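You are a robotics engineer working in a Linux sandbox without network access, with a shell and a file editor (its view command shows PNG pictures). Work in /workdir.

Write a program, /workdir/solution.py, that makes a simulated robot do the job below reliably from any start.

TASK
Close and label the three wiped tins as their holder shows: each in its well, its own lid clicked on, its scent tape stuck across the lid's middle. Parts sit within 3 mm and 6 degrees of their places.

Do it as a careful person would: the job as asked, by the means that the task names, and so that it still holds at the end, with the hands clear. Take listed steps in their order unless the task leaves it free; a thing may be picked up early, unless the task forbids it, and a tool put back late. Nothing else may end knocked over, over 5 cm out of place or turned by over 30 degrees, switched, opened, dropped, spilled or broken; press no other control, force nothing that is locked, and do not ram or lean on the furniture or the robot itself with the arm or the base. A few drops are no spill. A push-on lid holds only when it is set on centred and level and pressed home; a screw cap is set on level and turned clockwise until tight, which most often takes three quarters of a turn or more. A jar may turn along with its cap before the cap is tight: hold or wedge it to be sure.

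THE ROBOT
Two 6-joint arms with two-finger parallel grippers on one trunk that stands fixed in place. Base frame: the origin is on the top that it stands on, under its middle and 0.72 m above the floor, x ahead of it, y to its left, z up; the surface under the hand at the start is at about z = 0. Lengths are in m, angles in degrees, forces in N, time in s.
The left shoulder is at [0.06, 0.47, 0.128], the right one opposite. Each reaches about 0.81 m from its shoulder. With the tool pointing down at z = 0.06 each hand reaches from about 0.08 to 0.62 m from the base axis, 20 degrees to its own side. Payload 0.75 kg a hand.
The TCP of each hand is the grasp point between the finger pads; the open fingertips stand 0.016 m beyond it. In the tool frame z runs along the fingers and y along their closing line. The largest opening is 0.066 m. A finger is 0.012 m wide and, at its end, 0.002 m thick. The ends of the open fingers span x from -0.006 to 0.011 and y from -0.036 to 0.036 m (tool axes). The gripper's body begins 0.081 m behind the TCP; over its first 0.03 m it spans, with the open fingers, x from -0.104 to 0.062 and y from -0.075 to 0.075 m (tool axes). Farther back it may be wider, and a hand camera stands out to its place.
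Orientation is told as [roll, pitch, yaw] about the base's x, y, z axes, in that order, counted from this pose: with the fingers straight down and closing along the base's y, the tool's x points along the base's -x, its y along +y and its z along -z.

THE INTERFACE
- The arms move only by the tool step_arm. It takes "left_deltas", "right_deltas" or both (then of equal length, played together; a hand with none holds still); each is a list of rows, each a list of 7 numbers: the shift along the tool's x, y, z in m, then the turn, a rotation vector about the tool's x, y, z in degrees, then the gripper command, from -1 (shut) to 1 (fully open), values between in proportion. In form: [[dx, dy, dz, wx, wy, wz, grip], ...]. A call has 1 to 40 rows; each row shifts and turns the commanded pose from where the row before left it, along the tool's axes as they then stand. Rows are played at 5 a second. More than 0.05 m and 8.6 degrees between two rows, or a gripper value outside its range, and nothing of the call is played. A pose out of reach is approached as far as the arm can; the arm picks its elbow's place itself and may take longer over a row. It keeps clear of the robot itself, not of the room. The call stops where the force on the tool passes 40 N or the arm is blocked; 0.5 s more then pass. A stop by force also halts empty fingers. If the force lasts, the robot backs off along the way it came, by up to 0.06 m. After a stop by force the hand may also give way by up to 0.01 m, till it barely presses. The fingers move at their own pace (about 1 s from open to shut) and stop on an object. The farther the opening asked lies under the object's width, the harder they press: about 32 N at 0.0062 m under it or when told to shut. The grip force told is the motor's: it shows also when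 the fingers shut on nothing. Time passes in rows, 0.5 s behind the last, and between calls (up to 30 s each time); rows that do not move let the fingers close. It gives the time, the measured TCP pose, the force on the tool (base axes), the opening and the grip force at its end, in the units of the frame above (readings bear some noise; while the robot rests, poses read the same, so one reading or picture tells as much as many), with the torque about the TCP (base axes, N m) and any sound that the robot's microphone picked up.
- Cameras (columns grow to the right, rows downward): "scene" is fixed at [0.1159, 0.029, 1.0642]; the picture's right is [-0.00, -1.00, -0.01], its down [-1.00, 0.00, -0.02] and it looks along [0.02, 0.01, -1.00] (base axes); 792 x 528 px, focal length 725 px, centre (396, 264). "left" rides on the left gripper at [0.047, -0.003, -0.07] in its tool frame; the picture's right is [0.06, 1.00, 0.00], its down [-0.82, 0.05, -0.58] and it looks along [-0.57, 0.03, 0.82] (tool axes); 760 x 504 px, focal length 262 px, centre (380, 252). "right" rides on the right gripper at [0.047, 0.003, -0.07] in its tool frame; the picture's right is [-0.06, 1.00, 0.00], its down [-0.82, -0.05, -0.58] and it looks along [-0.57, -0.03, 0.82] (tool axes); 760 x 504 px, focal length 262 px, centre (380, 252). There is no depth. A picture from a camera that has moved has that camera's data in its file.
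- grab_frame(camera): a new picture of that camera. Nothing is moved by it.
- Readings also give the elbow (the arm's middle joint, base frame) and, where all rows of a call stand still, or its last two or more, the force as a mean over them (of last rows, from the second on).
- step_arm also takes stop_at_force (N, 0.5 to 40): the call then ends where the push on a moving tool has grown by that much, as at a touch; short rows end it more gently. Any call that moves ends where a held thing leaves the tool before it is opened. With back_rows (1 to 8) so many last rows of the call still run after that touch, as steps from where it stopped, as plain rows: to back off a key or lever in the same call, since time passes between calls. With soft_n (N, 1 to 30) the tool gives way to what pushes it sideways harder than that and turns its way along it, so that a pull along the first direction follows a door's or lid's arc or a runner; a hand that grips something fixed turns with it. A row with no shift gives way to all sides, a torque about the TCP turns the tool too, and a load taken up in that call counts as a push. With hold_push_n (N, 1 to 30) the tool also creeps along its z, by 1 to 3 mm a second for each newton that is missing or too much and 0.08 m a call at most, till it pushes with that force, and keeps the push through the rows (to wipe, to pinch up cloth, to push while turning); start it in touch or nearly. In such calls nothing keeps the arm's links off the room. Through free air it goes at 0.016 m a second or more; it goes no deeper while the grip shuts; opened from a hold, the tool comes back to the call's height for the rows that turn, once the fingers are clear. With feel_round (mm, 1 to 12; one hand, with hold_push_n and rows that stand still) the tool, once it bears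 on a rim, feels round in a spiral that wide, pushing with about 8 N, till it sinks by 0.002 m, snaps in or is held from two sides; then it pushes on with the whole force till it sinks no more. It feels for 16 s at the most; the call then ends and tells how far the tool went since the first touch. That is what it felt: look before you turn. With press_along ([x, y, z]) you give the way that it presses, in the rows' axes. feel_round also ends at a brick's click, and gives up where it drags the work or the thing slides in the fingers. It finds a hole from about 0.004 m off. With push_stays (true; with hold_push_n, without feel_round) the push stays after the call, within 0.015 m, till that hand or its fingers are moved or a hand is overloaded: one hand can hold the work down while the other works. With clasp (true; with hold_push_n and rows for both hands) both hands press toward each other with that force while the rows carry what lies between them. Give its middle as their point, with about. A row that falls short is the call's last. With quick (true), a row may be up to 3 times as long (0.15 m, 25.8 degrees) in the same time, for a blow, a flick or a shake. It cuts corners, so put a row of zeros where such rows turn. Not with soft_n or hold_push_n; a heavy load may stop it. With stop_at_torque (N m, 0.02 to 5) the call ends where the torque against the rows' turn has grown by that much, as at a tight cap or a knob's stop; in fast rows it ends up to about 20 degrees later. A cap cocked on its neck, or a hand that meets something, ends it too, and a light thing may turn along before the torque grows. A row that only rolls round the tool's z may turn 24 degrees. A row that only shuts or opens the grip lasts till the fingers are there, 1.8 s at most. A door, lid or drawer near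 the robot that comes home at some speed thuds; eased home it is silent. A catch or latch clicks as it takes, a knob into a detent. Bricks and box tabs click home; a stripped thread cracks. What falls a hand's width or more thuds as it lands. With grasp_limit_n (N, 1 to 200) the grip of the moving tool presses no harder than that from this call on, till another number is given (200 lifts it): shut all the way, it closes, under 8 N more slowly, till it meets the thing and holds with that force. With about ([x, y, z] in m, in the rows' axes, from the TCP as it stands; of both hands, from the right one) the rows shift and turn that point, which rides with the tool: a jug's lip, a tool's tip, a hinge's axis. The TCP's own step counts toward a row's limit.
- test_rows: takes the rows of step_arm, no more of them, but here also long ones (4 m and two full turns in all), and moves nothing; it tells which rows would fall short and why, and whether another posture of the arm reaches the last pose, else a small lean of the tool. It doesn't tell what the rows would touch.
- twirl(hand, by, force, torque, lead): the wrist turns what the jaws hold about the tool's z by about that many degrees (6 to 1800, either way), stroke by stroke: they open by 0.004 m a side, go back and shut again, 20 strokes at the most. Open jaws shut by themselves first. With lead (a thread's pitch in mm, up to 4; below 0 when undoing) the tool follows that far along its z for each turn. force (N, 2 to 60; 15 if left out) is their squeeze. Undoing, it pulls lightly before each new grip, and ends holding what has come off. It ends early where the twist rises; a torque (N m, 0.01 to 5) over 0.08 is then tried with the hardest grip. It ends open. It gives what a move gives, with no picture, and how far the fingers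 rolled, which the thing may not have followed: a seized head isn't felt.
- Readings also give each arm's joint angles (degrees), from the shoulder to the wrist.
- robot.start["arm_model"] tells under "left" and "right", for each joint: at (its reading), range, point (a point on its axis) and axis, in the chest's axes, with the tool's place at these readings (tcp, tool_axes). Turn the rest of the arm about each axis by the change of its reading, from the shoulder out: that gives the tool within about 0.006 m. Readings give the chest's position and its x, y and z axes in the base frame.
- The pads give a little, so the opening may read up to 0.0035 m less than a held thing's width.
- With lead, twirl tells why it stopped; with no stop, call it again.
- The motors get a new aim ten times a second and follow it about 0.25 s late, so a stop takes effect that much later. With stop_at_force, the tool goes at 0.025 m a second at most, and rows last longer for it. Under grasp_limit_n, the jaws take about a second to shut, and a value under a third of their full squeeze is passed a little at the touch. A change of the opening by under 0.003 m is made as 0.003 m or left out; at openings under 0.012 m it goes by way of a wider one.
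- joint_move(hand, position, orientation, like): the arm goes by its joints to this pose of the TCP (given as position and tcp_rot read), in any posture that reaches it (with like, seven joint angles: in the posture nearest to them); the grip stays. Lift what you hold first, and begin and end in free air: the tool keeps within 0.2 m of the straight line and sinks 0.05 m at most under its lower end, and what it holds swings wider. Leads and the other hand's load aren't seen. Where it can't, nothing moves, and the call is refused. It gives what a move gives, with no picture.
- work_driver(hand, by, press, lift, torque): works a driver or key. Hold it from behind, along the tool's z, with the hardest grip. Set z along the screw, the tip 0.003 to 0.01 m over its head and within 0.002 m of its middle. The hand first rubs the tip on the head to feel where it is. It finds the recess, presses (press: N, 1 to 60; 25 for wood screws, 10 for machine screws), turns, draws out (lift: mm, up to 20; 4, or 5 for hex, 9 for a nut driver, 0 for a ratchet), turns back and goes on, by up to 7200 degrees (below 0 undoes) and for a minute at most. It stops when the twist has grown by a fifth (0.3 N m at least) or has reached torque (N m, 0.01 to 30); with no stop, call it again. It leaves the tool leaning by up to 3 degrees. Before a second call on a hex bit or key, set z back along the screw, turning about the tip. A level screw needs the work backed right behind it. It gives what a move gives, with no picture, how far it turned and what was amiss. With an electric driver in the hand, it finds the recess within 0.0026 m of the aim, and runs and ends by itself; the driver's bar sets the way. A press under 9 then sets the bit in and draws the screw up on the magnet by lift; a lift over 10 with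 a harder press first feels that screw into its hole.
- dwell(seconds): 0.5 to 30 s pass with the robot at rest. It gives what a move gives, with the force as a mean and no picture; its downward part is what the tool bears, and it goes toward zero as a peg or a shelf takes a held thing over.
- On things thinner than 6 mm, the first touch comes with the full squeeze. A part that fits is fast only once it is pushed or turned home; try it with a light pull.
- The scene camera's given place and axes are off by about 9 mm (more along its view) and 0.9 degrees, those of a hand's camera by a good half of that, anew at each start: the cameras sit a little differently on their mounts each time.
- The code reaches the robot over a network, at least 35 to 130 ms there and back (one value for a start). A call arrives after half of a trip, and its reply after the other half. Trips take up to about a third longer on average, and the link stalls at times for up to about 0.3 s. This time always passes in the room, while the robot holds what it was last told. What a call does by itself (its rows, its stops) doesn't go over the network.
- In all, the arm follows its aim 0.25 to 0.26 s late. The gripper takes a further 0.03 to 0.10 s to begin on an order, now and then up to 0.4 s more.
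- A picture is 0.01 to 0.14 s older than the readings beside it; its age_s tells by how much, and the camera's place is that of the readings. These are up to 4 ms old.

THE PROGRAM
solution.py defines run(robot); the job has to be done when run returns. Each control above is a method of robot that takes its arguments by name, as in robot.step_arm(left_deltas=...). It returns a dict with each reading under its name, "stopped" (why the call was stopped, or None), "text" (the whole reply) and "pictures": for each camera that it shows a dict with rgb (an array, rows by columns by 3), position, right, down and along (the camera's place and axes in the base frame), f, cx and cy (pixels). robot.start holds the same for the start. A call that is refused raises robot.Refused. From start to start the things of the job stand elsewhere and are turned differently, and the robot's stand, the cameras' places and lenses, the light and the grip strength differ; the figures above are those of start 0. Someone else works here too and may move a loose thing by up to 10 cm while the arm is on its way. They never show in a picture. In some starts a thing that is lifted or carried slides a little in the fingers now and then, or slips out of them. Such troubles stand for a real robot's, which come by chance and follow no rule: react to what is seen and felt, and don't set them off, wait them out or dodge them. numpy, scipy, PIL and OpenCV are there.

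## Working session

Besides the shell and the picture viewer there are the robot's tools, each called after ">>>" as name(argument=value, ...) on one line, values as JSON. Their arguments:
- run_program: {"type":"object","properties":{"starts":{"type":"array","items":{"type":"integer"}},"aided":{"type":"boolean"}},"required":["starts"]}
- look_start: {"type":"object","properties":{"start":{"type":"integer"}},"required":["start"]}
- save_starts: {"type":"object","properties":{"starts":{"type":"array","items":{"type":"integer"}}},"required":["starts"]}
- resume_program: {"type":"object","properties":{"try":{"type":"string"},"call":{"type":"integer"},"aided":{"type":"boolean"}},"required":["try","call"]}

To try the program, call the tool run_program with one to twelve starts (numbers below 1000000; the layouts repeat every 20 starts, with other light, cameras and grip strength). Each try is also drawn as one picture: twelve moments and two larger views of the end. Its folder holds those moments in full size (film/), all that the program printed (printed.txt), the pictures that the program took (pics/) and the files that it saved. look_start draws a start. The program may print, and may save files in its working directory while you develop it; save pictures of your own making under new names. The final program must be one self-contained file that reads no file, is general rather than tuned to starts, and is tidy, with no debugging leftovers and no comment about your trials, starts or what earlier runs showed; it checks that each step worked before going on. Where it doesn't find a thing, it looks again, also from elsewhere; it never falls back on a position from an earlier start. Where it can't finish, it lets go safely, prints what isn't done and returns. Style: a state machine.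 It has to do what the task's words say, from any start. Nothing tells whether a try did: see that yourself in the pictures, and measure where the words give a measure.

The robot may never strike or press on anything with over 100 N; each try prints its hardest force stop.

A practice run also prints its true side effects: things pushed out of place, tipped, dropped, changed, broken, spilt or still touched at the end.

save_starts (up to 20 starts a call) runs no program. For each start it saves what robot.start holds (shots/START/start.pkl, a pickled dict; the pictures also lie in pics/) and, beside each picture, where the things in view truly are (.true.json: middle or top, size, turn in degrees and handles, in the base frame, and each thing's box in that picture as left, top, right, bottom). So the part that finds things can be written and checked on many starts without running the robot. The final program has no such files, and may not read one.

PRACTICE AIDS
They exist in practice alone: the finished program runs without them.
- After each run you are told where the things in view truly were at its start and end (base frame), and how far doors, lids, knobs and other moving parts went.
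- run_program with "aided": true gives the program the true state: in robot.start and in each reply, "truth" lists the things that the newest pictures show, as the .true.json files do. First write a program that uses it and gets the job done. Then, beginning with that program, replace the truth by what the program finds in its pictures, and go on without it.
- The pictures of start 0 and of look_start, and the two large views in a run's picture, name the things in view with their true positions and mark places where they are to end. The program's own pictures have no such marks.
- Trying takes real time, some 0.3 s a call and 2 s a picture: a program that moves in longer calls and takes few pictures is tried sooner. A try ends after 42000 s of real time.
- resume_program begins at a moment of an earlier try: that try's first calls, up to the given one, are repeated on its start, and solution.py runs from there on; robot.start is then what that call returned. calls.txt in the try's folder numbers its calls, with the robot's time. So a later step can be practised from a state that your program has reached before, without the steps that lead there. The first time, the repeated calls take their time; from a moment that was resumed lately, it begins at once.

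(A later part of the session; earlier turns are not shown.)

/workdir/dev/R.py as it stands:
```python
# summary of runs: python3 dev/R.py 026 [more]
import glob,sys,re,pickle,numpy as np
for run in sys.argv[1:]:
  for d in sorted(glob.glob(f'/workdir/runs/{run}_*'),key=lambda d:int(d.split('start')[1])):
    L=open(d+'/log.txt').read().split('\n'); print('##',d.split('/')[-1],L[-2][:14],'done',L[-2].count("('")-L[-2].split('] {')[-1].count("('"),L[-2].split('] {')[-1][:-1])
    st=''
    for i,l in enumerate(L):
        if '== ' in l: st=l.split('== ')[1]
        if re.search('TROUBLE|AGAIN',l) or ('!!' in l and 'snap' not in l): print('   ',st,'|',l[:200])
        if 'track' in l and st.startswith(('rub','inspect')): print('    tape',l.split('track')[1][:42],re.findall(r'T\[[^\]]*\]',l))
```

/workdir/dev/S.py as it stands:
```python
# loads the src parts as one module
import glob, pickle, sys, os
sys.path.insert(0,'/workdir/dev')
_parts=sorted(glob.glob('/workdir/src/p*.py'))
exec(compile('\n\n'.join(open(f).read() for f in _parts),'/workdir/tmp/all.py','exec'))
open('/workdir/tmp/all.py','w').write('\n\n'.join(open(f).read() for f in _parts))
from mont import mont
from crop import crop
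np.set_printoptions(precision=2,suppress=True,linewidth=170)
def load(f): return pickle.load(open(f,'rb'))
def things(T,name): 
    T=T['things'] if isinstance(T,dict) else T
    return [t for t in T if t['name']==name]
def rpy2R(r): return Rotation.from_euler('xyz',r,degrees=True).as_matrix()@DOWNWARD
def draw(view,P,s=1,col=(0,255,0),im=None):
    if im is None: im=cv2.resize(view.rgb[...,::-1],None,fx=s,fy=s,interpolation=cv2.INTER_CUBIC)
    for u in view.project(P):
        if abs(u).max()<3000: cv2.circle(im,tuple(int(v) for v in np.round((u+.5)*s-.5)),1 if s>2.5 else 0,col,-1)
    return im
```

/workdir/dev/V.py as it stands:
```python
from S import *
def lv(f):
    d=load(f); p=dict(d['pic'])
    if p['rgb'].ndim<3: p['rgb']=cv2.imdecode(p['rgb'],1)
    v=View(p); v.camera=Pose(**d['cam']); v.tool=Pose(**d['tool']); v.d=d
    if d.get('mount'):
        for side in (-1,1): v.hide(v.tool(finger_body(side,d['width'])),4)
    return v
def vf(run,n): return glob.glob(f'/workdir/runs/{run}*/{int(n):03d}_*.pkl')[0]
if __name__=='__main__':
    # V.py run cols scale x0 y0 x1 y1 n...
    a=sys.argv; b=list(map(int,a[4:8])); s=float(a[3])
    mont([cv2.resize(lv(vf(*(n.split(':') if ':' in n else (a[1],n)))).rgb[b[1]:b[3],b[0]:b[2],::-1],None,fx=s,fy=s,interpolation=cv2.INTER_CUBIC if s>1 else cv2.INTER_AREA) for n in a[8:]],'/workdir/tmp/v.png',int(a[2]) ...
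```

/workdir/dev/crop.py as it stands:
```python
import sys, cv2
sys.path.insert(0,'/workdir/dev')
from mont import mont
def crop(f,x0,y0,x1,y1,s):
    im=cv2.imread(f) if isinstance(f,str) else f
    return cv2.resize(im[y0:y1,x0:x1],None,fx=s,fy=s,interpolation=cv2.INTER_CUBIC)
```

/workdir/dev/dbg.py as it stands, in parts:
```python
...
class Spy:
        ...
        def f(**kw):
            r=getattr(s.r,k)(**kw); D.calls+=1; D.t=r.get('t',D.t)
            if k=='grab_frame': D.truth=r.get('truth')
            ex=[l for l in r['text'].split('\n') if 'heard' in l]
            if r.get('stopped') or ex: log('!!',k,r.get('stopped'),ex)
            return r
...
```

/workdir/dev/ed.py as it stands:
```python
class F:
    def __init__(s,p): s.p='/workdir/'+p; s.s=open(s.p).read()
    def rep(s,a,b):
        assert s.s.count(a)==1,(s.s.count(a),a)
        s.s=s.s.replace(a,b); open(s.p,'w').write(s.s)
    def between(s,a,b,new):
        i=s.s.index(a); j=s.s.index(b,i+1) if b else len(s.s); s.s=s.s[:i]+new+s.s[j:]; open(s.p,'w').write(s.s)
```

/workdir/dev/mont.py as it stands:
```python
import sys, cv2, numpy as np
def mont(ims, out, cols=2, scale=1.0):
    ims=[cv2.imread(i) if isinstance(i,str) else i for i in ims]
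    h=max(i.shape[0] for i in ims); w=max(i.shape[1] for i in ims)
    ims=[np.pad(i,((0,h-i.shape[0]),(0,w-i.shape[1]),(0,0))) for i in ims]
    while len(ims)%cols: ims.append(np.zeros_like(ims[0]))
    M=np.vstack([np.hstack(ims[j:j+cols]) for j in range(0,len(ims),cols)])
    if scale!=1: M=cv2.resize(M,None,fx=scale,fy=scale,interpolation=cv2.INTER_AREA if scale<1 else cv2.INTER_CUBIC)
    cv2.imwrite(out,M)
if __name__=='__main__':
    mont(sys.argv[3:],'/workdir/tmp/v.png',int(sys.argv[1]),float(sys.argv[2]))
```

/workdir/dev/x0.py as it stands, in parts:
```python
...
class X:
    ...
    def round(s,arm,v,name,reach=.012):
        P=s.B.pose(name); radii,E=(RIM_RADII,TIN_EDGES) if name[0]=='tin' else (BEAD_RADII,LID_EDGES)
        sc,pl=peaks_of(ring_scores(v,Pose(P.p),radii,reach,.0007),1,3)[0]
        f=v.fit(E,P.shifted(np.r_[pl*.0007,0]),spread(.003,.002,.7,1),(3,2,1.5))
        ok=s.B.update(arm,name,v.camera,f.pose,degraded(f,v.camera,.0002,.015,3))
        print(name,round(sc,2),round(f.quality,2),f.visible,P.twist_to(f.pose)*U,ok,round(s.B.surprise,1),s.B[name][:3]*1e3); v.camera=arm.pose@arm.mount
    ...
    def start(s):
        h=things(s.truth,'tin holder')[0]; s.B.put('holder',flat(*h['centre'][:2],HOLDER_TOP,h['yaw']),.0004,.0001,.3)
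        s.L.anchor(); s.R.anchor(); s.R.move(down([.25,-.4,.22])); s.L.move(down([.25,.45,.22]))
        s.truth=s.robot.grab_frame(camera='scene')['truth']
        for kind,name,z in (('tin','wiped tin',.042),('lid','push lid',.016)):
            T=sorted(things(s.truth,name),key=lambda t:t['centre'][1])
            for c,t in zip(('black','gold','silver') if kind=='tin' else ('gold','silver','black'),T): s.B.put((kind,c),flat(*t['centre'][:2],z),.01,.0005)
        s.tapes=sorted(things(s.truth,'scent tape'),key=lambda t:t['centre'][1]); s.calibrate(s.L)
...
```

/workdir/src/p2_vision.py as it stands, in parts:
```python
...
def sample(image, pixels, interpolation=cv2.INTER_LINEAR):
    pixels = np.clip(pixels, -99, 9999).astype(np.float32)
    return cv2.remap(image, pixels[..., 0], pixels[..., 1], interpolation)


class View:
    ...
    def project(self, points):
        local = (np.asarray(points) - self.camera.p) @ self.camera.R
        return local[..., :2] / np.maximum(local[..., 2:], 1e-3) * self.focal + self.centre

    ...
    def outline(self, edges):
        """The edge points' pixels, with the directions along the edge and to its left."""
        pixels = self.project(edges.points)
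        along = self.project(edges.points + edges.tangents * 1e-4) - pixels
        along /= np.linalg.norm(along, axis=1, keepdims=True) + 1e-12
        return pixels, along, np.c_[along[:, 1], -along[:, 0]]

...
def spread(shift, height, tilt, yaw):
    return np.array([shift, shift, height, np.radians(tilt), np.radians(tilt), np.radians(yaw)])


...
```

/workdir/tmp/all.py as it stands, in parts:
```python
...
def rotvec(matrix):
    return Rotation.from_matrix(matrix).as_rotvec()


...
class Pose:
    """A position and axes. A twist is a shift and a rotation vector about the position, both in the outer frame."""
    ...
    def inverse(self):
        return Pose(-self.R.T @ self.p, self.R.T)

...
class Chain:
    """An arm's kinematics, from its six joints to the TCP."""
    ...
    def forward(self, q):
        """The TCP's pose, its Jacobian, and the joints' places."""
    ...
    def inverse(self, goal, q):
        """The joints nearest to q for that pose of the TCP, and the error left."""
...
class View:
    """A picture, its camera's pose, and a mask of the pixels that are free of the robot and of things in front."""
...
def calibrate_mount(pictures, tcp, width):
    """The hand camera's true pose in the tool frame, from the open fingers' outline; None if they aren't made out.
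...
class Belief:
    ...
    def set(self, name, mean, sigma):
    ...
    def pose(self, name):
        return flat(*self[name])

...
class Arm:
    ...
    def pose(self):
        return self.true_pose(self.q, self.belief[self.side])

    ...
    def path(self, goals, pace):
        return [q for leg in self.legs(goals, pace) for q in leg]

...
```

>>> run_program(starts=[17,11,18,6,10,14,13], aided=true)

```text
start 17: the program ran to its end; ended at 568 s after 467 calls; force stops 0; side effects: none; picture: runs/037_start17/film.png
truly, at the start (base frame, m): tin holder middle [0.214, 0.137, 0.011], turned -92.0 degrees; wiped tin middle [0.295, 0.44, 0.023], turned -89.0 degrees; scent tape middle [0.17, -0.129, 0.07], turned -2.0 degrees; wiped tin middle [0.296, 0.364, 0.023], turned -89.0 degrees; scent tape middle [0.179, -0.033, 0.07], turned -9.0 degrees; wiped tin middle [0.293, 0.516, 0.023], turned -89.0 degrees; scent tape middle [0.174, -0.081, 0.07], turned -4.0 degrees; push lid middle [0.216, 0.363, 0.01], turned -89.0 degrees; push lid middle [0.213, 0.514, 0.01], turned -89.0 degrees; push lid middle [0.215, 0.439, 0.01], turned -89.0 degrees; tape block middle [0.202, -0.083, 0.035], turned -95.0 degrees; paper tissue middle [0.365, -0.037, 0.0], its own corners [[0.293, -0.023, 0.0], [0.347, -0.108, 0.0], [0.437, -0.051, 0.0], [0.383, 0.034, 0.0]], 100% lying open; scale light button middle [0.412, 0.083, 0.024], slid to -0.0 (shut 0.0, open 0.001); scale tare button middle [0.41, 0.1, 0.024], slid to -0.0 (shut 0.0, open 0.001); scale power button middle [0.407, 0.117, 0.024], slid to -0.0 (shut 0.0, open 0.001); rag middle [0.45, 0.025, 0.009], its own corners [[0.404, 0.058, 0.005], [0.423, -0.006, 0.001], [0.489, -0.009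, 0.005], [0.488, 0.057, 0.006]], 56% lying open
truly, at the end (base frame, m): tin holder middle [0.214, 0.136, 0.011], turned -92.0 degrees; wiped tin middle [0.231, 0.215, 0.029], turned -97.0 degrees; scent tape middle [0.231, 0.216, 0.05], turned 92.0 degrees; wiped tin middle [0.228, 0.136, 0.029], turned -135.0 degrees; scent tape middle [0.228, 0.135, 0.05], turned 88.0 degrees; wiped tin middle [0.224, 0.054, 0.029], turned -138.0 degrees; scent tape middle [0.224, 0.054, 0.05], turned 91.0 degrees; push lid middle [0.231, 0.215, 0.044], turned -97.0 degrees; push lid middle [0.228, 0.136, 0.044], turned 163.0 degrees; push lid middle [0.224, 0.054, 0.044], turned -139.0 degrees; enamel tray middle [0.255, 0.439, 0.005], turned -89.0 degrees; fresh tissue middle [0.279, -0.35, 0.001], its own corners [[0.231, -0.295, 0.001], [0.22, -0.394, 0.0], [0.323, -0.405, 0.0], [0.332, -0.305, 0.0]], 100% lying open; crumpled tissue middle [0.305, 0.274, 0.009], its own corners [[0.278, 0.31, 0.006], [0.284, 0.247, 0.0], [0.332, 0.244, 0.0], [0.326, 0.299, 0.001]], 61% lying open; probe thermometer middle [0.451, 0.48, 0.009], turned 22.0 degrees; tin lid middle [0.445, -0.35, 0.049], turned -50.0 degrees; tin lid middle [0.404, 0.396, 0.006], turned -90.0 degrees
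truly, parts that move: scale light button slides from 0 (shut) to 1 (open) mm: -0 at the start, -0 to -0 on the way, -0 at the end; scale tare button slides from 0 (shut) to 1 (open) mm: -0 at the start, -0 to -0 on the way, -0 at the end; scale power button slides from 0 (shut) to 1 (open) mm: -0 at the start, -0 to -0 on the way, -0 at the end; lighter button slides from 0 (shut) to 4 (open) mm: -0 at the start, -0 to -0 on the way, -0 at the end; thermometer power button slides from 0 (shut) to 1 (open) mm: -0 at the start, -0 to -0 on the way, -0 at the end; thermometer hold button slides from 0 (shut) to 1 (open) mm: -0 at the start, -0 to -0 on the way, -0 at the end

start 11: the program ran to its end; ended at 591 s after 456 calls; force stops 0; side effects: none; picture: runs/037_start11/film.png
truly, at the start (base frame, m): tin holder middle [0.212, 0.04, 0.011], turned 7.0 degrees; wiped tin middle [0.294, 0.344, 0.023], turned -88.0 degrees; scent tape middle [0.203, -0.235, 0.07], turned 8.0 degrees; wiped tin middle [0.297, 0.268, 0.023], turned -88.0 degrees; scent tape middle [0.196, -0.139, 0.07], turned 1.0 degrees; wiped tin middle [0.291, 0.42, 0.023], turned -88.0 degrees; scent tape middle [0.199, -0.187, 0.07], turned 6.0 degrees; push lid middle [0.217, 0.266, 0.01], turned -88.0 degrees; push lid middle [0.211, 0.417, 0.01], turned -88.0 degrees; push lid middle [0.214, 0.342, 0.01], turned -88.0 degrees; crumpled tissue middle [0.305, 0.174, 0.009], its own corners [[0.278, 0.21, 0.006], [0.284, 0.147, 0.0], [0.332, 0.144, 0.0], [0.326, 0.199, 0.001]], 61% lying open; wooden stick middle [0.484, 0.103, 0.046], turned -108.0 degrees; scale power button middle [0.407, 0.017, 0.024], slid to -0.0 (shut 0.0, open 0.001); wooden stick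 middle [0.486, 0.178, 0.046], turned -148.0 degrees; scale tare button middle [0.41, 0.0, 0.024], slid to -0.0 (shut 0.0, open 0.001); lighter button middle [0.417, 0.19, 0.006], slid to -0.0 (shut 0.0, open 0.004)
truly, at the end (base frame, m): tin holder middle [0.212, 0.04, 0.011], turned 7.0 degrees; scent tape middle [0.131, 0.043, 0.05], turned 94.0 degrees; wiped tin middle [0.209, 0.053, 0.029], turned -146.0 degrees; scent tape middle [0.209, 0.053, 0.05], turned 90.0 degrees; wiped tin middle [0.289, 0.062, 0.029], turned -130.0 degrees; scent tape middle [0.29, 0.061, 0.05], turned 62.0 degrees; push lid middle [0.131, 0.042, 0.044], turned -136.0 degrees; push lid middle [0.209, 0.053, 0.044], turned -129.0 degrees; push lid middle [0.289, 0.062, 0.044], turned -130.0 degrees; fresh tissue middle [0.279, -0.45, 0.001], its own corners [[0.23, -0.395, 0.001], [0.22, -0.494, 0.0], [0.323, -0.505, 0.0], [0.332, -0.406, 0.0]], 100% lying open; enamel tray middle [0.254, 0.343, 0.005], turned -88.0 degrees; spoon middle [0.29, -0.335, 0.009], turned 6.0 degrees; tin lid middle [0.445, -0.45, 0.049], turned -50.0 degrees; probe thermometer middle [0.451, 0.38, 0.009], turned 22.0 degrees; empty tin middle [0.445, -0.45, 0.027], turned -50.0 degrees; saucepan middle [0.38, 0.57, 0.065], turned -102.0 degrees
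truly, parts that move: scale power button slides from 0 (shut) to 1 (open) mm: -0 at the start, -0 to -0 on the way, -0 at the end; scale tare button slides from 0 (shut) to 1 (open) mm: -0 at the start, -0 to -0 on the way, -0 at the end; lighter button slides from 0 (shut) to 4 (open) mm: -0 at the start, -0 to -0 on the way, -0 at the end; thermometer power button slides from 0 (shut) to 1 (open) mm: -0 at the start, -0 to -0 on the way, -0 at the end; scale light button slides from 0 (shut) to 1 (open) mm: -0 at the start, -0 to -0 on the way, -0 at the end; thermometer hold button slides from 0 (shut) to 1 (open) mm: -0 at the start, -0 to -0 on the way, -0 at the end

start 18: the program ran to its end; ended at 559 s after 451 calls; force stops 0; side effects: none; picture: runs/037_start18/film.png
truly, at the start (base frame, m): tin holder middle [0.265, 0.175, 0.011], turned -92.0 degrees; wiped tin middle [0.338, 0.45, 0.023], turned -90.0 degrees; scent tape middle [0.223, -0.115, 0.07], turned -3.0 degrees; wiped tin middle [0.338, 0.374, 0.023], turned -90.0 degrees; scent tape middle [0.232, -0.02, 0.07], turned -10.0 degrees; wiped tin middle [0.338, 0.526, 0.023], turned -90.0 degrees; scent tape middle [0.228, -0.067, 0.07], turned -5.0 degrees; push lid middle [0.258, 0.374, 0.01], turned -90.0 degrees; push lid middle [0.258, 0.526, 0.01], turned -90.0 degrees; push lid middle [0.258, 0.45, 0.01], turned -90.0 degrees; tape block middle [0.255, -0.07, 0.035], turned -96.0 degrees; paper tissue middle [0.415, -0.037, 0.0], its own corners [[0.343, -0.024, 0.0], [0.397, -0.108, 0.0], [0.487, -0.051, 0.0], [0.433, 0.033, 0.0]], 100% lying open; crumpled tissue middle [0.355, 0.274, 0.009], its own corners [[0.328, 0.31, 0.006], [0.334, 0.247,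 0.0], [0.382, 0.244, 0.0], [0.376, 0.299, 0.001]], 61% lying open; lighter middle [0.444, 0.318, 0.006], turned -60.0 degrees; tin lid middle [0.521, 0.379, 0.031], turned -88.0 degrees; tin lid middle [0.455, 0.396, 0.006], turned -90.0 degrees
truly, at the end (base frame, m): tin holder middle [0.266, 0.174, 0.011], turned -92.0 degrees; wiped tin middle [0.282, 0.253, 0.029], turned -88.0 degrees; scent tape middle [0.282, 0.254, 0.05], turned 74.0 degrees; wiped tin middle [0.279, 0.173, 0.029], turned -126.0 degrees; scent tape middle [0.279, 0.174, 0.05], turned 74.0 degrees; wiped tin middle [0.277, 0.094, 0.029], turned -134.0 degrees; scent tape middle [0.278, 0.091, 0.05], turned 90.0 degrees; push lid middle [0.282, 0.253, 0.044], turned -103.0 degrees; push lid middle [0.279, 0.173, 0.044], turned -118.0 degrees; push lid middle [0.277, 0.094, 0.044], turned -129.0 degrees; enamel tray middle [0.297, 0.447, 0.005], turned -90.0 degrees; fresh tissue middle [0.329, -0.35, 0.001], its own corners [[0.28, -0.295, 0.001], [0.27, -0.394, 0.0], [0.373, -0.405, 0.0], [0.382, -0.306, 0.0]], 100% lying open; crumpled tissue middle [0.355, 0.274, 0.009], its own corners [[0.328, 0.31, 0.006], [0.334, 0.247, 0.0], [0.382, 0.244, 0.0], [0.376, 0.299, 0.001]], 61% lying open; probe thermometer middle [0.501, 0.48, 0.009], turned 22.0 degrees; tin lid middle [0.455, 0.396, 0.006], turned -90.0 degrees; lighter middle [0.444, 0.318, 0.006], turned -60.0 degrees
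truly, parts that move: scale power button slides from 0 (shut) to 1 (open) mm: -0 at the start, -0 to -0 on the way, -0 at the end; scale tare button slides from 0 (shut) to 1 (open) mm: -0 at the start, -0 to -0 on the way, -0 at the end; scale light button slides from 0 (shut) to 1 (open) mm: -0 at the start, -0 to -0 on the way, -0 at the end; lighter button slides from 0 (shut) to 4 (open) mm: -0 at the start, -0 to -0 on the way, -0 at the end; thermometer power button slides from 0 (shut) to 1 (open) mm: -0 at the start, -0 to -0 on the way, -0 at the end; thermometer hold button slides from 0 (shut) to 1 (open) mm: -0 at the start, -0 to -0 on the way, -0 at the end

start 6: the program ran to its end; ended at 602 s after 472 calls; force stops 0; side effects: none; picture: runs/037_start6/film.png
truly, at the start (base frame, m): tin holder middle [0.256, 0.119, 0.011], turned -91.0 degrees; wiped tin middle [0.334, 0.402, 0.023], turned -85.0 degrees; scent tape middle [0.209, -0.175, 0.07], turned -21.0 degrees; wiped tin middle [0.341, 0.326, 0.023], turned -85.0 degrees; scent tape middle [0.248, -0.087, 0.07], turned -28.0 degrees; wiped tin middle [0.327, 0.478, 0.023], turned -85.0 degrees; scent tape middle [0.228, -0.131, 0.07], turned -23.0 degrees; push lid middle [0.261, 0.319, 0.01], turned -85.0 degrees; push lid middle [0.247, 0.47, 0.01], turned -85.0 degrees; push lid middle [0.254, 0.395, 0.01], turned -85.0 degrees; tape block middle [0.253, -0.142, 0.035], turned -114.0 degrees; paper tissue middle [0.415, -0.087, 0.0], its own corners [[0.343, -0.074, 0.0], [0.397, -0.158, 0.0], [0.487, -0.101, 0.0], [0.433, -0.017, 0.0]], 100% lying open; crumpled tissue middle [0.355, 0.224, 0.009], its own corners [[0.328, 0.26, 0.006], [0.334, 0.197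, 0.0], [0.382, 0.194, 0.0], [0.376, 0.249, 0.001]], 61% lying open; scale light button middle [0.462, 0.033, 0.024], slid to -0.0 (shut 0.0, open 0.001); scale tare button middle [0.46, 0.05, 0.024], slid to -0.0 (shut 0.0, open 0.001); rag middle [0.5, -0.025, 0.009], its own corners [[0.454, 0.008, 0.005], [0.473, -0.056, 0.001], [0.539, -0.059, 0.005], [0.538, 0.007, 0.006]], 56% lying open
truly, at the end (base frame, m): tin holder middle [0.257, 0.118, 0.011], turned -91.0 degrees; wiped tin middle [0.272, 0.196, 0.029], turned -92.0 degrees; scent tape middle [0.272, 0.197, 0.05], turned 74.0 degrees; wiped tin middle [0.27, 0.116, 0.029], turned -124.0 degrees; scent tape middle [0.27, 0.117, 0.05], turned 92.0 degrees; wiped tin middle [0.269, 0.037, 0.029], turned -137.0 degrees; scent tape middle [0.269, 0.037, 0.05], turned 89.0 degrees; push lid middle [0.272, 0.196, 0.044], turned -92.0 degrees; push lid middle [0.27, 0.116, 0.044], turned -111.0 degrees; push lid middle [0.269, 0.037, 0.044], turned -132.0 degrees; enamel tray middle [0.294, 0.398, 0.005], turned -85.0 degrees; fresh tissue middle [0.329, -0.4, 0.001], its own corners [[0.28, -0.345, 0.001], [0.27, -0.444, 0.0], [0.373, -0.455, 0.0], [0.382, -0.356, 0.0]], 100% lying open; spoon middle [0.34, -0.285, 0.009], turned 6.0 degrees; probe thermometer middle [0.501, 0.43, 0.009], turned 22.0 degrees; tin lid middle [0.495, -0.4, 0.049], turned -50.0 degrees; crumpled tissue middle [0.355, 0.224, 0.009], its own corners [[0.328, 0.26, 0.006], [0.334, 0.197, 0.0], [0.382, 0.194, 0.0], [0.376, 0.249, 0.001]], 61% lying open
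truly, parts that move: scale light button slides from 0 (shut) to 1 (open) mm: -0 at the start, -0 to -0 on the way, -0 at the end; scale tare button slides from 0 (shut) to 1 (open) mm: -0 at the start, -0 to -0 on the way, -0 at the end; scale power button slides from 0 (shut) to 1 (open) mm: -0 at the start, -0 to -0 on the way, -0 at the end; lighter button slides from 0 (shut) to 4 (open) mm: -0 at the start, -0 to -0 on the way, -0 at the end; thermometer power button slides from 0 (shut) to 1 (open) mm: -0 at the start, -0 to -0 on the way, -0 at the end; thermometer hold button slides from 0 (shut) to 1 (open) mm: -0 at the start, -0 to -0 on the way, -0 at the end

start 10: the program ran to its end; ended at 618 s after 487 calls; force stops 0; side effects: none; picture: runs/037_start10/film.png
truly, at the start (base frame, m): tin holder middle [0.256, 0.076, 0.011], turned 176.0 degrees; wiped tin middle [0.335, 0.409, 0.023], turned -97.0 degrees; scent tape middle [0.24, -0.177, 0.07], turned -10.0 degrees; wiped tin middle [0.326, 0.334, 0.023], turned -97.0 degrees; scent tape middle [0.261, -0.083, 0.07], turned -17.0 degrees; wiped tin middle [0.344, 0.485, 0.023], turned -97.0 degrees; scent tape middle [0.25, -0.13, 0.07], turned -12.0 degrees; push lid middle [0.246, 0.343, 0.01], turned -97.0 degrees; push lid middle [0.265, 0.494, 0.01], turned -97.0 degrees; push lid middle [0.256, 0.419, 0.01], turned -97.0 degrees; tape block middle [0.277, -0.136, 0.035], turned -103.0 degrees; paper tissue middle [0.415, -0.087, 0.0], its own corners [[0.343, -0.074, 0.0], [0.397, -0.158, 0.0], [0.487, -0.101, 0.0], [0.433, -0.017, 0.0]], 100% lying open; crumpled tissue middle [0.355, 0.224, 0.009], its own corners [[0.328, 0.26, 0.006], [0.334, 0.197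, 0.0], [0.382, 0.194, 0.0], [0.376, 0.249, 0.001]], 61% lying open; scale light button middle [0.462, 0.033, 0.024], slid to -0.0 (shut 0.0, open 0.001); rag middle [0.5, -0.025, 0.009], its own corners [[0.454, 0.008, 0.005], [0.473, -0.056, 0.001], [0.539, -0.059, 0.005], [0.538, 0.007, 0.006]], 56% lying open; lighter middle [0.444, 0.268, 0.006], turned -60.0 degrees
truly, at the end (base frame, m): tin holder middle [0.255, 0.076, 0.011], turned 176.0 degrees; wiped tin middle [0.335, 0.056, 0.029], turned -97.0 degrees; scent tape middle [0.335, 0.055, 0.05], turned 26.0 degrees; wiped tin middle [0.255, 0.062, 0.029], turned -143.0 degrees; scent tape middle [0.254, 0.062, 0.05], turned 76.0 degrees; wiped tin middle [0.175, 0.068, 0.029], turned -151.0 degrees; scent tape middle [0.174, 0.065, 0.05], turned 96.0 degrees; push lid middle [0.335, 0.056, 0.044], turned -109.0 degrees; push lid middle [0.255, 0.062, 0.044], turned -114.0 degrees; push lid middle [0.175, 0.068, 0.044], turned -153.0 degrees; enamel tray middle [0.295, 0.414, 0.005], turned -97.0 degrees; fresh tissue middle [0.329, -0.4, 0.001], its own corners [[0.28, -0.345, 0.001], [0.27, -0.444, 0.0], [0.373, -0.455, 0.0], [0.382, -0.356, 0.0]], 100% lying open; spoon middle [0.34, -0.285, 0.009], turned 6.0 degrees; probe thermometer middle [0.501, 0.43, 0.009], turned 22.0 degrees; tin lid middle [0.495, -0.4, 0.049], turned -50.0 degrees; tin lid middle [0.455, 0.346, 0.006], turned -90.0 degrees
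truly, parts that move: scale light button slides from 0 (shut) to 1 (open) mm: -0 at the start, -0 to -0 on the way, -0 at the end; lighter button slides from 0 (shut) to 4 (open) mm: -0 at the start, -0 to -0 on the way, -0 at the end; scale tare button slides from 0 (shut) to 1 (open) mm: -0 at the start, -0 to -0 on the way, -0 at the end; scale power button slides from 0 (shut) to 1 (open) mm: -0 at the start, -0 to -0 on the way, -0 at the end; thermometer power button slides from 0 (shut) to 1 (open) mm: -0 at the start, -0 to -0 on the way, -0 at the end; thermometer hold button slides from 0 (shut) to 1 (open) mm: -0 at the start, -0 to -0 on the way, -0 at the end

start 14: the program ran to its end; ended at 158 s after 91 calls; force stops 0; side effects: none; picture: runs/037_start14/film.png
truly, at the start (base frame, m): tin holder middle [0.21, 0.105, 0.011], turned -90.0 degrees; wiped tin middle [0.284, 0.391, 0.023], turned -94.0 degrees; scent tape middle [0.223, -0.17, 0.07], turned 10.0 degrees; wiped tin middle [0.28, 0.315, 0.023], turned -94.0 degrees; scent tape middle [0.211, -0.075, 0.07], turned 3.0 degrees; wiped tin middle [0.289, 0.466, 0.023], turned -94.0 degrees; scent tape middle [0.217, -0.123, 0.07], turned 8.0 degrees; push lid middle [0.2, 0.32, 0.01], turned -94.0 degrees; push lid middle [0.209, 0.472, 0.01], turned -94.0 degrees; push lid middle [0.205, 0.396, 0.01], turned -94.0 degrees; scale light button middle [0.412, 0.033, 0.024], slid to -0.0 (shut 0.0, open 0.001); scale tare button middle [0.41, 0.05, 0.024], slid to -0.0 (shut 0.0, open 0.001); scale power button middle [0.407, 0.067, 0.024], slid to -0.0 (shut 0.0, open 0.001); paper tissue middle [0.365, -0.087, 0.0], its own corners [[0.293, -0.074, 0.0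], [0.347, -0.158, 0.0], [0.437, -0.101, 0.0], [0.383, -0.017, 0.0]], 100% lying open; rag middle [0.45, -0.025, 0.009], its own corners [[0.404, 0.008, 0.005], [0.423, -0.056, 0.001], [0.489, -0.059, 0.005], [0.488, 0.007, 0.006]], 56% lying open; tape block middle [0.244, -0.119, 0.035], turned -83.0 degrees
truly, at the end (base frame, m): tin holder middle [0.21, 0.105, 0.011], turned -90.0 degrees; wiped tin middle [0.284, 0.391, 0.023], turned -94.0 degrees; scent tape middle [0.223, -0.17, 0.07], turned 10.0 degrees; wiped tin middle [0.28, 0.315, 0.023], turned -94.0 degrees; scent tape middle [0.211, -0.075, 0.07], turned 3.0 degrees; wiped tin middle [0.289, 0.466, 0.023], turned -94.0 degrees; scent tape middle [0.217, -0.123, 0.07], turned 8.0 degrees; push lid middle [0.2, 0.32, 0.01], turned -94.0 degrees; push lid middle [0.209, 0.472, 0.01], turned -94.0 degrees; push lid middle [0.205, 0.396, 0.01], turned -94.0 degrees; enamel tray middle [0.244, 0.393, 0.005], turned -94.0 degrees; fresh tissue middle [0.279, -0.4, 0.001], its own corners [[0.23, -0.345, 0.001], [0.22, -0.444, 0.0], [0.323, -0.455, 0.0], [0.332, -0.356, 0.0]], 100% lying open; probe thermometer middle [0.451, 0.43, 0.009], turned 22.0 degrees; tin lid middle [0.445, -0.4, 0.049], turned -50.0 degrees; spoon middle [0.29, -0.285, 0.009], turned 6.0 degrees; tin lid middle [0.405, 0.346, 0.006], turned -90.0 degrees
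truly, parts that move: scale light button slides from 0 (shut) to 1 (open) mm: -0 at the start, -0 to -0 on the way, -0 at the end; scale tare button slides from 0 (shut) to 1 (open) mm: -0 at the start, -0 to -0 on the way, -0 at the end; scale power button slides from 0 (shut) to 1 (open) mm: -0 at the start, -0 to -0 on the way, -0 at the end; lighter button slides from 0 (shut) to 4 (open) mm: -0 at the start, -0 to -0 on the way, -0 at the end
survey: the left camera doesn't make out its fingers and the holder
survey: the left camera doesn't make out its fingers and the holder
survey: the left camera doesn't make out its fingers and the holder
Not done: the tin for well 1 isn't in its well.
Not done: the tin for well 1 isn't closed.
Not done: the tin for well 1 isn't labelled.
Not done: the tin for well 2 isn't in its well.
Not done: the tin for well 2 isn't closed.
Not done: the tin for well 2 isn't labelled.
Not done: the tin for well 3 isn't in its well.
Not done: the tin for well 3 isn't closed.
Not done: the tin for well 3 isn't labelled.

start 13: the program ran to its end; ended at 705 s after 555 calls; force stops 1, the hardest at 43 N; side effects: none; picture: runs/037_start13/film.png
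truly, at the start (base frame, m): tin holder middle [0.205, 0.064, 0.011], turned -93.0 degrees; wiped tin middle [0.281, 0.357, 0.023], turned -93.0 degrees; scent tape middle [0.201, -0.212, 0.07], turned 0.0 degrees; wiped tin middle [0.277, 0.281, 0.023], turned -93.0 degrees; scent tape middle [0.206, -0.116, 0.07], turned -7.0 degrees; wiped tin middle [0.286, 0.433, 0.023], turned -93.0 degrees; scent tape middle [0.204, -0.164, 0.07], turned -2.0 degrees; push lid middle [0.197, 0.286, 0.01], turned -93.0 degrees; push lid middle [0.206, 0.438, 0.01], turned -93.0 degrees; push lid middle [0.202, 0.362, 0.01], turned -93.0 degrees; tape block middle [0.231, -0.166, 0.035], turned -93.0 degrees; crumpled tissue middle [0.305, 0.174, 0.009], its own corners [[0.278, 0.21, 0.006], [0.284, 0.147, 0.0], [0.332, 0.144, 0.0], [0.326, 0.199, 0.001]], 61% lying open; paper tissue middle [0.365, -0.137, 0.0], its own corners [[0.293, -0.124, 0.0], [0.347, -0.208, 0.0], [0.436, -0.151, 0.0], [0.383, -0.067, 0.0]], 100% lying open; lighter button middle [0.417, 0.19, 0.006], slid to -0.0 (shut 0.0, open 0.004); lighter middle [0.394, 0.218, 0.006], turned -60.0 degrees; wooden stick middle [0.484, 0.103, 0.046], turned -108.0 degrees
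truly, at the end (base frame, m): tin holder middle [0.205, 0.063, 0.011], turned -93.0 degrees; wiped tin middle [0.224, 0.141, 0.029], turned -97.0 degrees; scent tape middle [0.224, 0.141, 0.05], turned 90.0 degrees; wiped tin middle [0.218, 0.061, 0.029], turned -143.0 degrees; scent tape middle [0.218, 0.06, 0.05], turned 87.0 degrees; wiped tin middle [0.214, -0.019, 0.029], turned -151.0 degrees; scent tape middle [0.213, -0.019, 0.05], turned 91.0 degrees; push lid middle [0.224, 0.141, 0.044], turned -109.0 degrees; push lid middle [0.218, 0.061, 0.044], turned -159.0 degrees; push lid middle [0.214, -0.019, 0.044], turned -150.0 degrees; enamel tray middle [0.241, 0.36, 0.005], turned -93.0 degrees; fresh tissue middle [0.279, -0.45, 0.001], its own corners [[0.23, -0.395, 0.001], [0.22, -0.494, 0.0], [0.323, -0.505, 0.0], [0.332, -0.406, 0.0]], 100% lying open; spoon middle [0.29, -0.335, 0.009], turned 6.0 degrees; tin lid middle [0.445, -0.45, 0.049], turned -50.0 degrees; probe thermometer middle [0.451, 0.38, 0.009], turned 22.0 degrees; empty tin middle [0.445, -0.45, 0.027], turned -50.0 degrees
truly, parts that move: lighter button slides from 0 (shut) to 4 (open) mm: -0 at the start, -0 to -0 on the way, -0 at the end; scale power button slides from 0 (shut) to 1 (open) mm: -0 at the start, -0 to -0 on the way, -0 at the end; scale tare button slides from 0 (shut) to 1 (open) mm: -0 at the start, -0 to -0 on the way, -0 at the end; scale light button slides from 0 (shut) to 1 (open) mm: -0 at the start, -0 to -0 on the way, -0 at the end; thermometer power button slides from 0 (shut) to 1 (open) mm: -0 at the start, -0 to -0 on the way, -0 at the end; thermometer hold button slides from 0 (shut) to 1 (open) mm: -0 at the start, -0 to -0 on the way, -0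 at the end
```

```bash
cd /workdir && python3 dev/R.py 037 | cut -c1-190; grep -h "unreach" runs/037_*/log.txt | sort | awk '{print $4}' | uniq -c; head -30 runs/037_start14/log.txt | cut -c1-170
```

```text
## 037_start6 [472 602s] end done 9 
    tape  [ 1.   0.4  0.1 -0.1 -0.  -1.2] q 0.94 (a ['T[272. 197.  50.]', 'T[272. 196.  44.]']
    tape  [ 0.   0.5  0.2 -0.1 -0.   2. ] q 0.91 (a ['T[269. 117.  50.]', 'T[270. 116.  44.]']
    tape  [-0.1 -0.1  0.1 -0.  -0.  -0.9] q 0.94 (a ['T[269.  37.  50.]', 'T[269.  37.  44.]']
## 037_start10 [487 618s] end done 9 
    tape  [ 0.3 -0.   0.1 -0.1  0.  -5.1] q 0.73 (a ['T[335.  55.  50.]', 'T[334.  56.  44.]']
    tape  [ 0.6  1.   0.1 -0.1  0.   0.1] q 0.64 (a ['T[254.  63.  50.]', 'T[254.  62.  44.]']
    tape  [-3.   0.6  0.1 -0.1 -0.   5.4] q 0.90 (a ['T[174.  65.  50.]', 'T[175.  68.  44.]']
    tape  [-3.   0.6  0.   0.  -0.   5.4] q 0.93 (a ['T[174.  65.  50.]', 'T[175.  68.  44.]']
    tape  [-2.8  0.6  0.1 -0.  -0.   5.4] q 0.92 (a ['T[174.  65.  50.]', 'T[175.  68.  44.]']
## 037_start11 [456 591s] end done 9 
    tape  [ 0.8  0.4  0.1 -0.1  0.   3.7] q 0.95 (a ['T[131.  43.  50.]', 'T[131.  42.  44.]']
    tape  [ 0.   0.6  0.2 -0.1 -0.  -0.9] q 0.86 (a ['T[209.  53.  50.]', 'T[209.  53.  44.]']
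    tape  [-0.1 -0.7  0.1 -0.  -0.   0.7] q 0.93 (a ['T[290.  61.  50.]', 'T[289.  62.  44.]']
## 037_start13 [555 705s] end done 9 
    press ('lid', 0) | [222 276s] !! step_arm stopped in row 2 (left hand): the force on the tool passed its limit at 43 N (the readings are from after the stop); the commanded pose is now t
    tape  [ 0.5 -0.2  0.  -0.  -0.  -0.5] q 0.96 (a ['T[223. 141.  50.]', 'T[223. 141.  44.]']
    tape  [-0.3  0.2  0.1 -0.1 -0.  -3. ] q 0.96 (a ['T[218.  60.  50.]', 'T[218.  61.  44.]']
    tape  [-0.6 -0.  -0.  -0.   0.   0.1] q 0.83 (a ['T[213. -19.  50.]', 'T[214. -19.  44.]']
## 037_start14 [91 158s] end  done 0 None: 3
    survey None | [30 52s] TROUBLE survey the left camera doesn't make out its fingers and the holder
    survey None | [59 102s] TROUBLE survey the left camera doesn't make out its fingers and the holder
    survey None | [88 152s] TROUBLE survey the left camera doesn't make out its fingers and the holder
## 037_start17 [467 568s] end done 9 
    tape  [ 1.   0.5  0.1 -0.1 -0.   2. ] q 0.95 (a ['T[231. 216.  50.]', 'T[231. 215.  44.]']
    tape  [-0.5  0.1  0.1 -0.1 -0.  -2.8] q 0.94 (a ['T[228. 135.  50.]', 'T[228. 136.  44.]']
    tape  [-0.5 -0.   0.  -0.   0.   0.5] q 0.88 (a ['T[224.  54.  50.]', 'T[224.  54.  44.]']
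## 037_start18 [451 559s] end done 9 
    tape  [ 0.7  0.   0.1 -0.1 -0.  -0.8] q 0.76 (a ['T[282. 254.  50.]', 'T[282. 253.  44.]']
    tape  [ 0.6  0.7  0.1 -0.1 -0.  -0.5] q 0.58 (a ['T[278. 174.  50.]', 'T[279. 173.  44.]']
    tape  [-1.5 -0.6  0.2 -0.1 -0.   0. ] q 0.69 (a ['T[278.  91.  50.]', 'T[277.  94.  44.]']
     13 left
[0 0s] == survey None
[7 14s] view 0 survey_calibrate
[9 17s] view 1 survey_calibrate
[11 20s] view 2 survey_calibrate
[11 20s]   upd holder True surprise 1.0 [212.6 104.5  22. ] T[210. 105.  11.] z[0.0, 0.022] tilt0 yaw-90.0
[11 20s]   holder True q 0.24 424
[11 20s]   upd holder True surprise 1.3 [213.1 105.6  22. ] T[210. 105.  11.] z[0.0, 0.022] tilt0 yaw-90.0
[11 20s]   holder True q 0.86 409
[11 20s]   upd holder True surprise 2.3 [212.9 106.1  22. ] T[210. 105.  11.] z[0.0, 0.022] tilt0 yaw-90.0
[11 20s]   holder True q 0.88 424
[11 20s]   cal right [ 0.6  0.3  0.  -2.  -1.4 -0.6] [-1.3  1.4  0.7]
[14 29s] view 3 survey_calibrate
[16 32s] view 4 survey_calibrate
[18 35s] view 5 survey_calibrate
[20 37s] view 6 survey_calibrate
[22 40s] view 7 survey_calibrate
[24 44s] view 8 survey_calibrate
[26 46s] view 9 survey_calibrate
[28 49s] view 10 survey_calibrate
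[30 52s] view 11 survey_calibrate
[30 52s] TROUBLE survey the left camera doesn't make out its fingers and the holder
[30 52s] == withdraw None
[31 54s]   grip left 0.066 0.066 0.1 [192.5 126.5 149.2]
[31 54s] == survey None
[36 64s] view 12 survey_calibrate
[38 68s] view 13 survey_calibrate
[40 71s] view 14 survey_calibrate
[40 71s]   upd holder True surprise 0.8 [210.4 107.4  22. ] T[210. 105.  11.] z[0.0, 0.022] tilt0 yaw-90.0
[40 71s]   holder True q 0.92 424
[40 71s]   upd holder True surprise 2.1 [210.  107.8  22. ] T[210. 105.  11.] z[0.0, 0.022] tilt0 yaw-90.0
```

```bash
cd /workdir/dev && cat > m20.py <<'EOF'
from V import *
import S
run=sys.argv[1]; ns=list(map(int,sys.argv[2:]))
vs=[lv(vf(run,n)) for n in ns]
pics=[dict(v.d['pic'],rgb=v.rgb) for v in vs]
st=load('/workdir/shots/0/start.pkl'); ch=Chain(st['arm_model'][vs[0].d['side']],np.array(st['chest position']))
tcp=ch.forward(vs[-1].d['q'])[0]
_f=View.fit; F=[]
def fit(s,*a,**k): r=_f(s,*a,**k); F.append((s,a[0],a[1],r)); return r
View.fit=fit
print(calibrate_mount(pics,tcp,vs[-1].d['width']))
for s,e,g,r in F: print(g.p*1e3,r.pose.p*1e3,rotvec(r.pose.R)*57.3,'q',r.quality,r.visible)
s,e,g,r=max(F,key=lambda f:f[3].agreeing)
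im=draw(s,r.pose(e.points),3); mont([im[170*3:400*3,130*3:630*3]],'/workdir/tmp/v.png',1)
EOF
python3 m20.py 037_start14 3 4 5 6 7 8 9 10 11
```

```text
None
[15.11 -7.08 -8.66] [15.45 -6.54 -7.33] [ 0.2  -0.05  0.19] q 0.3661653547467365 148
[14.42 -7.67 -6.67] [15.44 -6.53 -7.37] [ 0.19 -0.07  0.2 ] q 0.3649532033675284 148
[13.79 -6.76 -4.71] [14.05 -5.37 -3.41] [ 0.23  0.07 -0.12] q 0.4757617449624433 148
[12.67 -3.66 -3.18] [11.53 -3.72 -5.24] [-0.18 -0.31  0.34] q 0.6711049902298992 148
```

View /workdir/tmp/v.png

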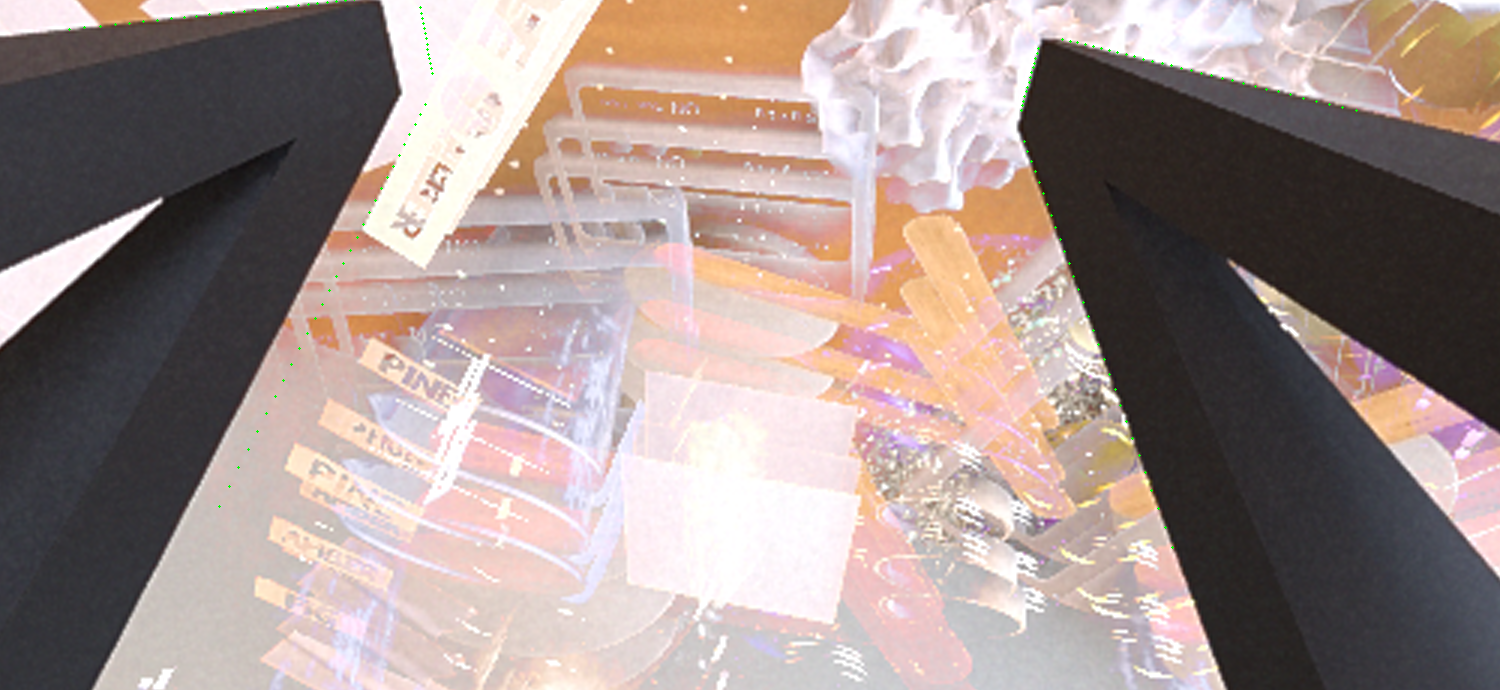

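```bash
cd /workdir && cat > /tmp/ed6.py <<'EOF'
import sys; sys.path.insert(0,'/workdir/dev')
from ed import F
f=F('src/p2_vision.py')
f.between("    shifts = np.stack(np.meshgrid(*[np.arange(-48","    best = max(fits, key=lambda fit: fit.agreeing)\n    return best.pose.inverse()",'''    step = 4 * view.outline(edges)[2] * edges.sign[:, None]
    across, guesses = np.arange(-0.028, 0.028, 0.001), []
    for depth in np.arange(-0.028, 0.028, 0.002):
        shifts = np.stack(np.meshgrid(across, across, depth), -1).reshape(-1, 1, 3) @ view.camera.R.T
        pixels = view.project(edges.points + shifts)
        score = np.minimum(sample(level, pixels + step) - sample(level, pixels - step), 0.7).sum(1)
        guesses.append((score.max(), Pose(shifts[score.argmax(), 0])))
    fits = [view.fit(edges, guess, spread(0.01, 0.01, 0.4, 0.4), (8, 6, 4, 3, 2), Pose())
            for _, guess in sorted(guesses, key=lambda item: -item[0])[:5]]
''')
EOF
python3 /tmp/ed6.py; cd dev; cat > m21.py <<'EOF'
from V import *
import time
st=load('/workdir/shots/0/start.pkl')
_f=View.fit; F=[]
def fit(s,*a,**k): r=_f(s,*a,**k); F.append(r); return r
View.fit=fit; seen=set()
for d in sorted(sum((glob.glob(f'/workdir/runs/{r}_*') for r in sys.argv[1:]),[])):
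    k=d.split('start')[1]
    if k in seen: continue
    seen.add(k); s=''
    fs=sorted(glob.glob(d+'/*_survey_calibrate.pkl')); V_=[lv(f) for f in fs[:9]]
    for side in('right','left'):
        vs=[v for v in V_ if v.d['side']==side][:3]
        if len(vs)<3: continue
        ch=Chain(st['arm_model'][side],np.array(st['chest position'])); F.clear(); t=time.time()
        m=calibrate_mount([dict(v.d['pic'],rgb=v.rgb) for v in vs],ch.forward(vs[-1].d['q'])[0],vs[-1].d['width'])
        b=max(F,key=lambda f:f.agreeing); s+=' | %s q%.2f n%d %s %s %.1fs'%(side[0],b.quality,sum(f.quality>.8 for f in F),np.round(b.pose.p*1e3,1),np.round(rotvec(b.pose.R)*57.3,1),time.time()-t)
    print(k,s)
EOF
python3 m21.py 037 035 034 033
```

```text
0  | r q0.95 n5 [ 5.7  3.9 -4. ] [-0.1 -0.1 -0.2] 0.8s | l q0.95 n5 [-1.1 -0.5 -1.8] [ 0.7  0.1 -0.5] 0.8s
10  | r q0.97 n5 [-1.7  1.2  2.3] [ 0.1  0.1 -0.5] 0.8s | l q0.95 n5 [-2.7  2.5  2.2] [ 0.  -0.2  0.4] 0.7s
18  | r q0.95 n5 [-2.   0.7 12.9] [0.1 0.1 0.4] 0.8s | l q0.96 n5 [-1.8  3.   3.6] [ 0.1 -0.  -0.2] 0.7s
19  | r q0.96 n5 [ 0.4  1.5 -3.8] [-0.   0.3 -0.1] 0.7s | l q0.97 n5 [1.4 0.2 0.4] [0.2 0.1 0.1] 0.8s
2  | r q0.96 n5 [ 3.4  2.6 -2.1] [ 0.  -0.1 -0.3] 0.8s | l q0.95 n5 [ 4.1 -1.8 -5.9] [ 0.2  0.3 -0. ] 0.7s
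3  | r q0.96 n5 [3.5 3.6 1. ] [-0.   0.  -0.4] 0.8s | l q0.92 n5 [ 3.2 -0.8 -4.4] [ 0.5 -0.   0.1] 0.7s
4  | r q0.97 n5 [-1.5 -2.2  2. ] [0.  0.1 0.3] 0.7s | l q0.95 n5 [ 1.8 -0.8 -1.6] [0.  0.4 0.2] 0.7s
5  | r q0.89 n4 [-1.9 -3.9 -3.2] [-0.2  0.  -0.1] 0.7s | l q0.94 n5 [-9.5  2.   3. ] [-0.   0.2  0.3] 0.7s
6  | r q0.95 n5 [-10.2  -1.    0.9] [-0.1 -0.1 -0.2] 0.7s | l q0.97 n5 [-3.7 -1.6 -2.8] [ 0.1 -0.3  0. ] 0.7s
7  | r q0.96 n5 [ 3.2 -1.2  3.5] [-0.2  0.  -0.1] 0.7s | l q0.97 n5 [-4.7  4.2 -2.5] [-0.  -0.2  0.1] 0.7s
22  | r q0.94 n5 [ 10.2   1.5 -11.3] [ 0.2 -0.  -0.4] 0.8s | l q0.93 n5 [ 8.2 -1.7  0.3] [0.1 0.3 0.3] 0.8s
26  | r q0.92 n5 [-4.4 -1.9  4.9] [ 0.2 -0.2 -0.5] 0.8s | l q0.94 n5 [2.4 4.5 0.4] [ 0.3  0.  -0.3] 0.7s
28  | r q0.95 n5 [ 7.3 -2.7 -6.7] [ 0.  -0.1 -0.1] 0.7s | l q0.93 n5 [ 2.3 -2.5 -2.2] [0.4 0.1 0.2] 0.8s
29  | r q0.98 n5 [-6.7 -2.   3.5] [-0.1 -0.2 -0. ] 0.8s | l q0.96 n5 [-0.2 -1.2  2.9] [0.1 0.  0.4] 0.7s
30  | r q0.96 n5 [-4.   3.2 -1.9] [-0.5 -0.2  0.3] 0.8s | l q0.94 n5 [ 2.8  2.9 -7. ] [ 0.3 -0.   0.1] 0.8s
38  | r q0.91 n4 [ 2.   0.7 -2.3] [-0.3 -0.2  0.2] 0.7s | l q0.93 n5 [ 6.3 -5.2 -5.6] [-0.2  0.1  0.4] 0.8s
12  | r q0.96 n5 [ 6.6 -4.1 -8.2] [-0.  -0.2  0. ] 0.8s | l q0.95 n5 [ 5.7 -4.2 -1.5] [-0.2 -0.1  0.2] 0.7s
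8  | r q0.97 n5 [2.1 0.4 0.3] [-0.3 -0.1 -0.1] 0.8s | l q0.96 n5 [-0.3  4.   2.2] [ 0.3 -0.   0.1] 0.7s
9  | r q0.95 n5 [ 6.2 -5.9 -1. ] [ 0.   0.3 -0.1] 0.7s | l q0.96 n5 [-2.8  0.9 -1.8] [-0.2  0.2  0.2] 0.7s
11  | r q0.95 n5 [ 3.5 -1.4 -7.3] [-0.3  0.  -0.1] 0.8s | l q0.91 n5 [ 0.5 -4.1  6.8] [ 0.6  0.2 -0.3] 0.8s
13  | r q0.96 n4 [-2.3 -3.4 -0.1] [-0.2  0.2  0.1] 0.7s | l q0.94 n5 [-3.5 -0.7  9.6] [0.2 0.3 0. ] 0.7s
14  | r q0.97 n5 [-5.2  1.2 11.5] [ 0.3 -0.1 -0.3] 0.7s | l q0.87 n5 [12.9 -5.3 -9.8] [ 0.3 -0.1  0.1] 0.7s
17  | r q0.96 n4 [-0.1  3.9 -8.4] [ 0.1 -0.  -0. ] 0.7s | l q0.93 n5 [-4.4  1.3 -3.2] [0.1 0.1 0.4] 0.7s
```

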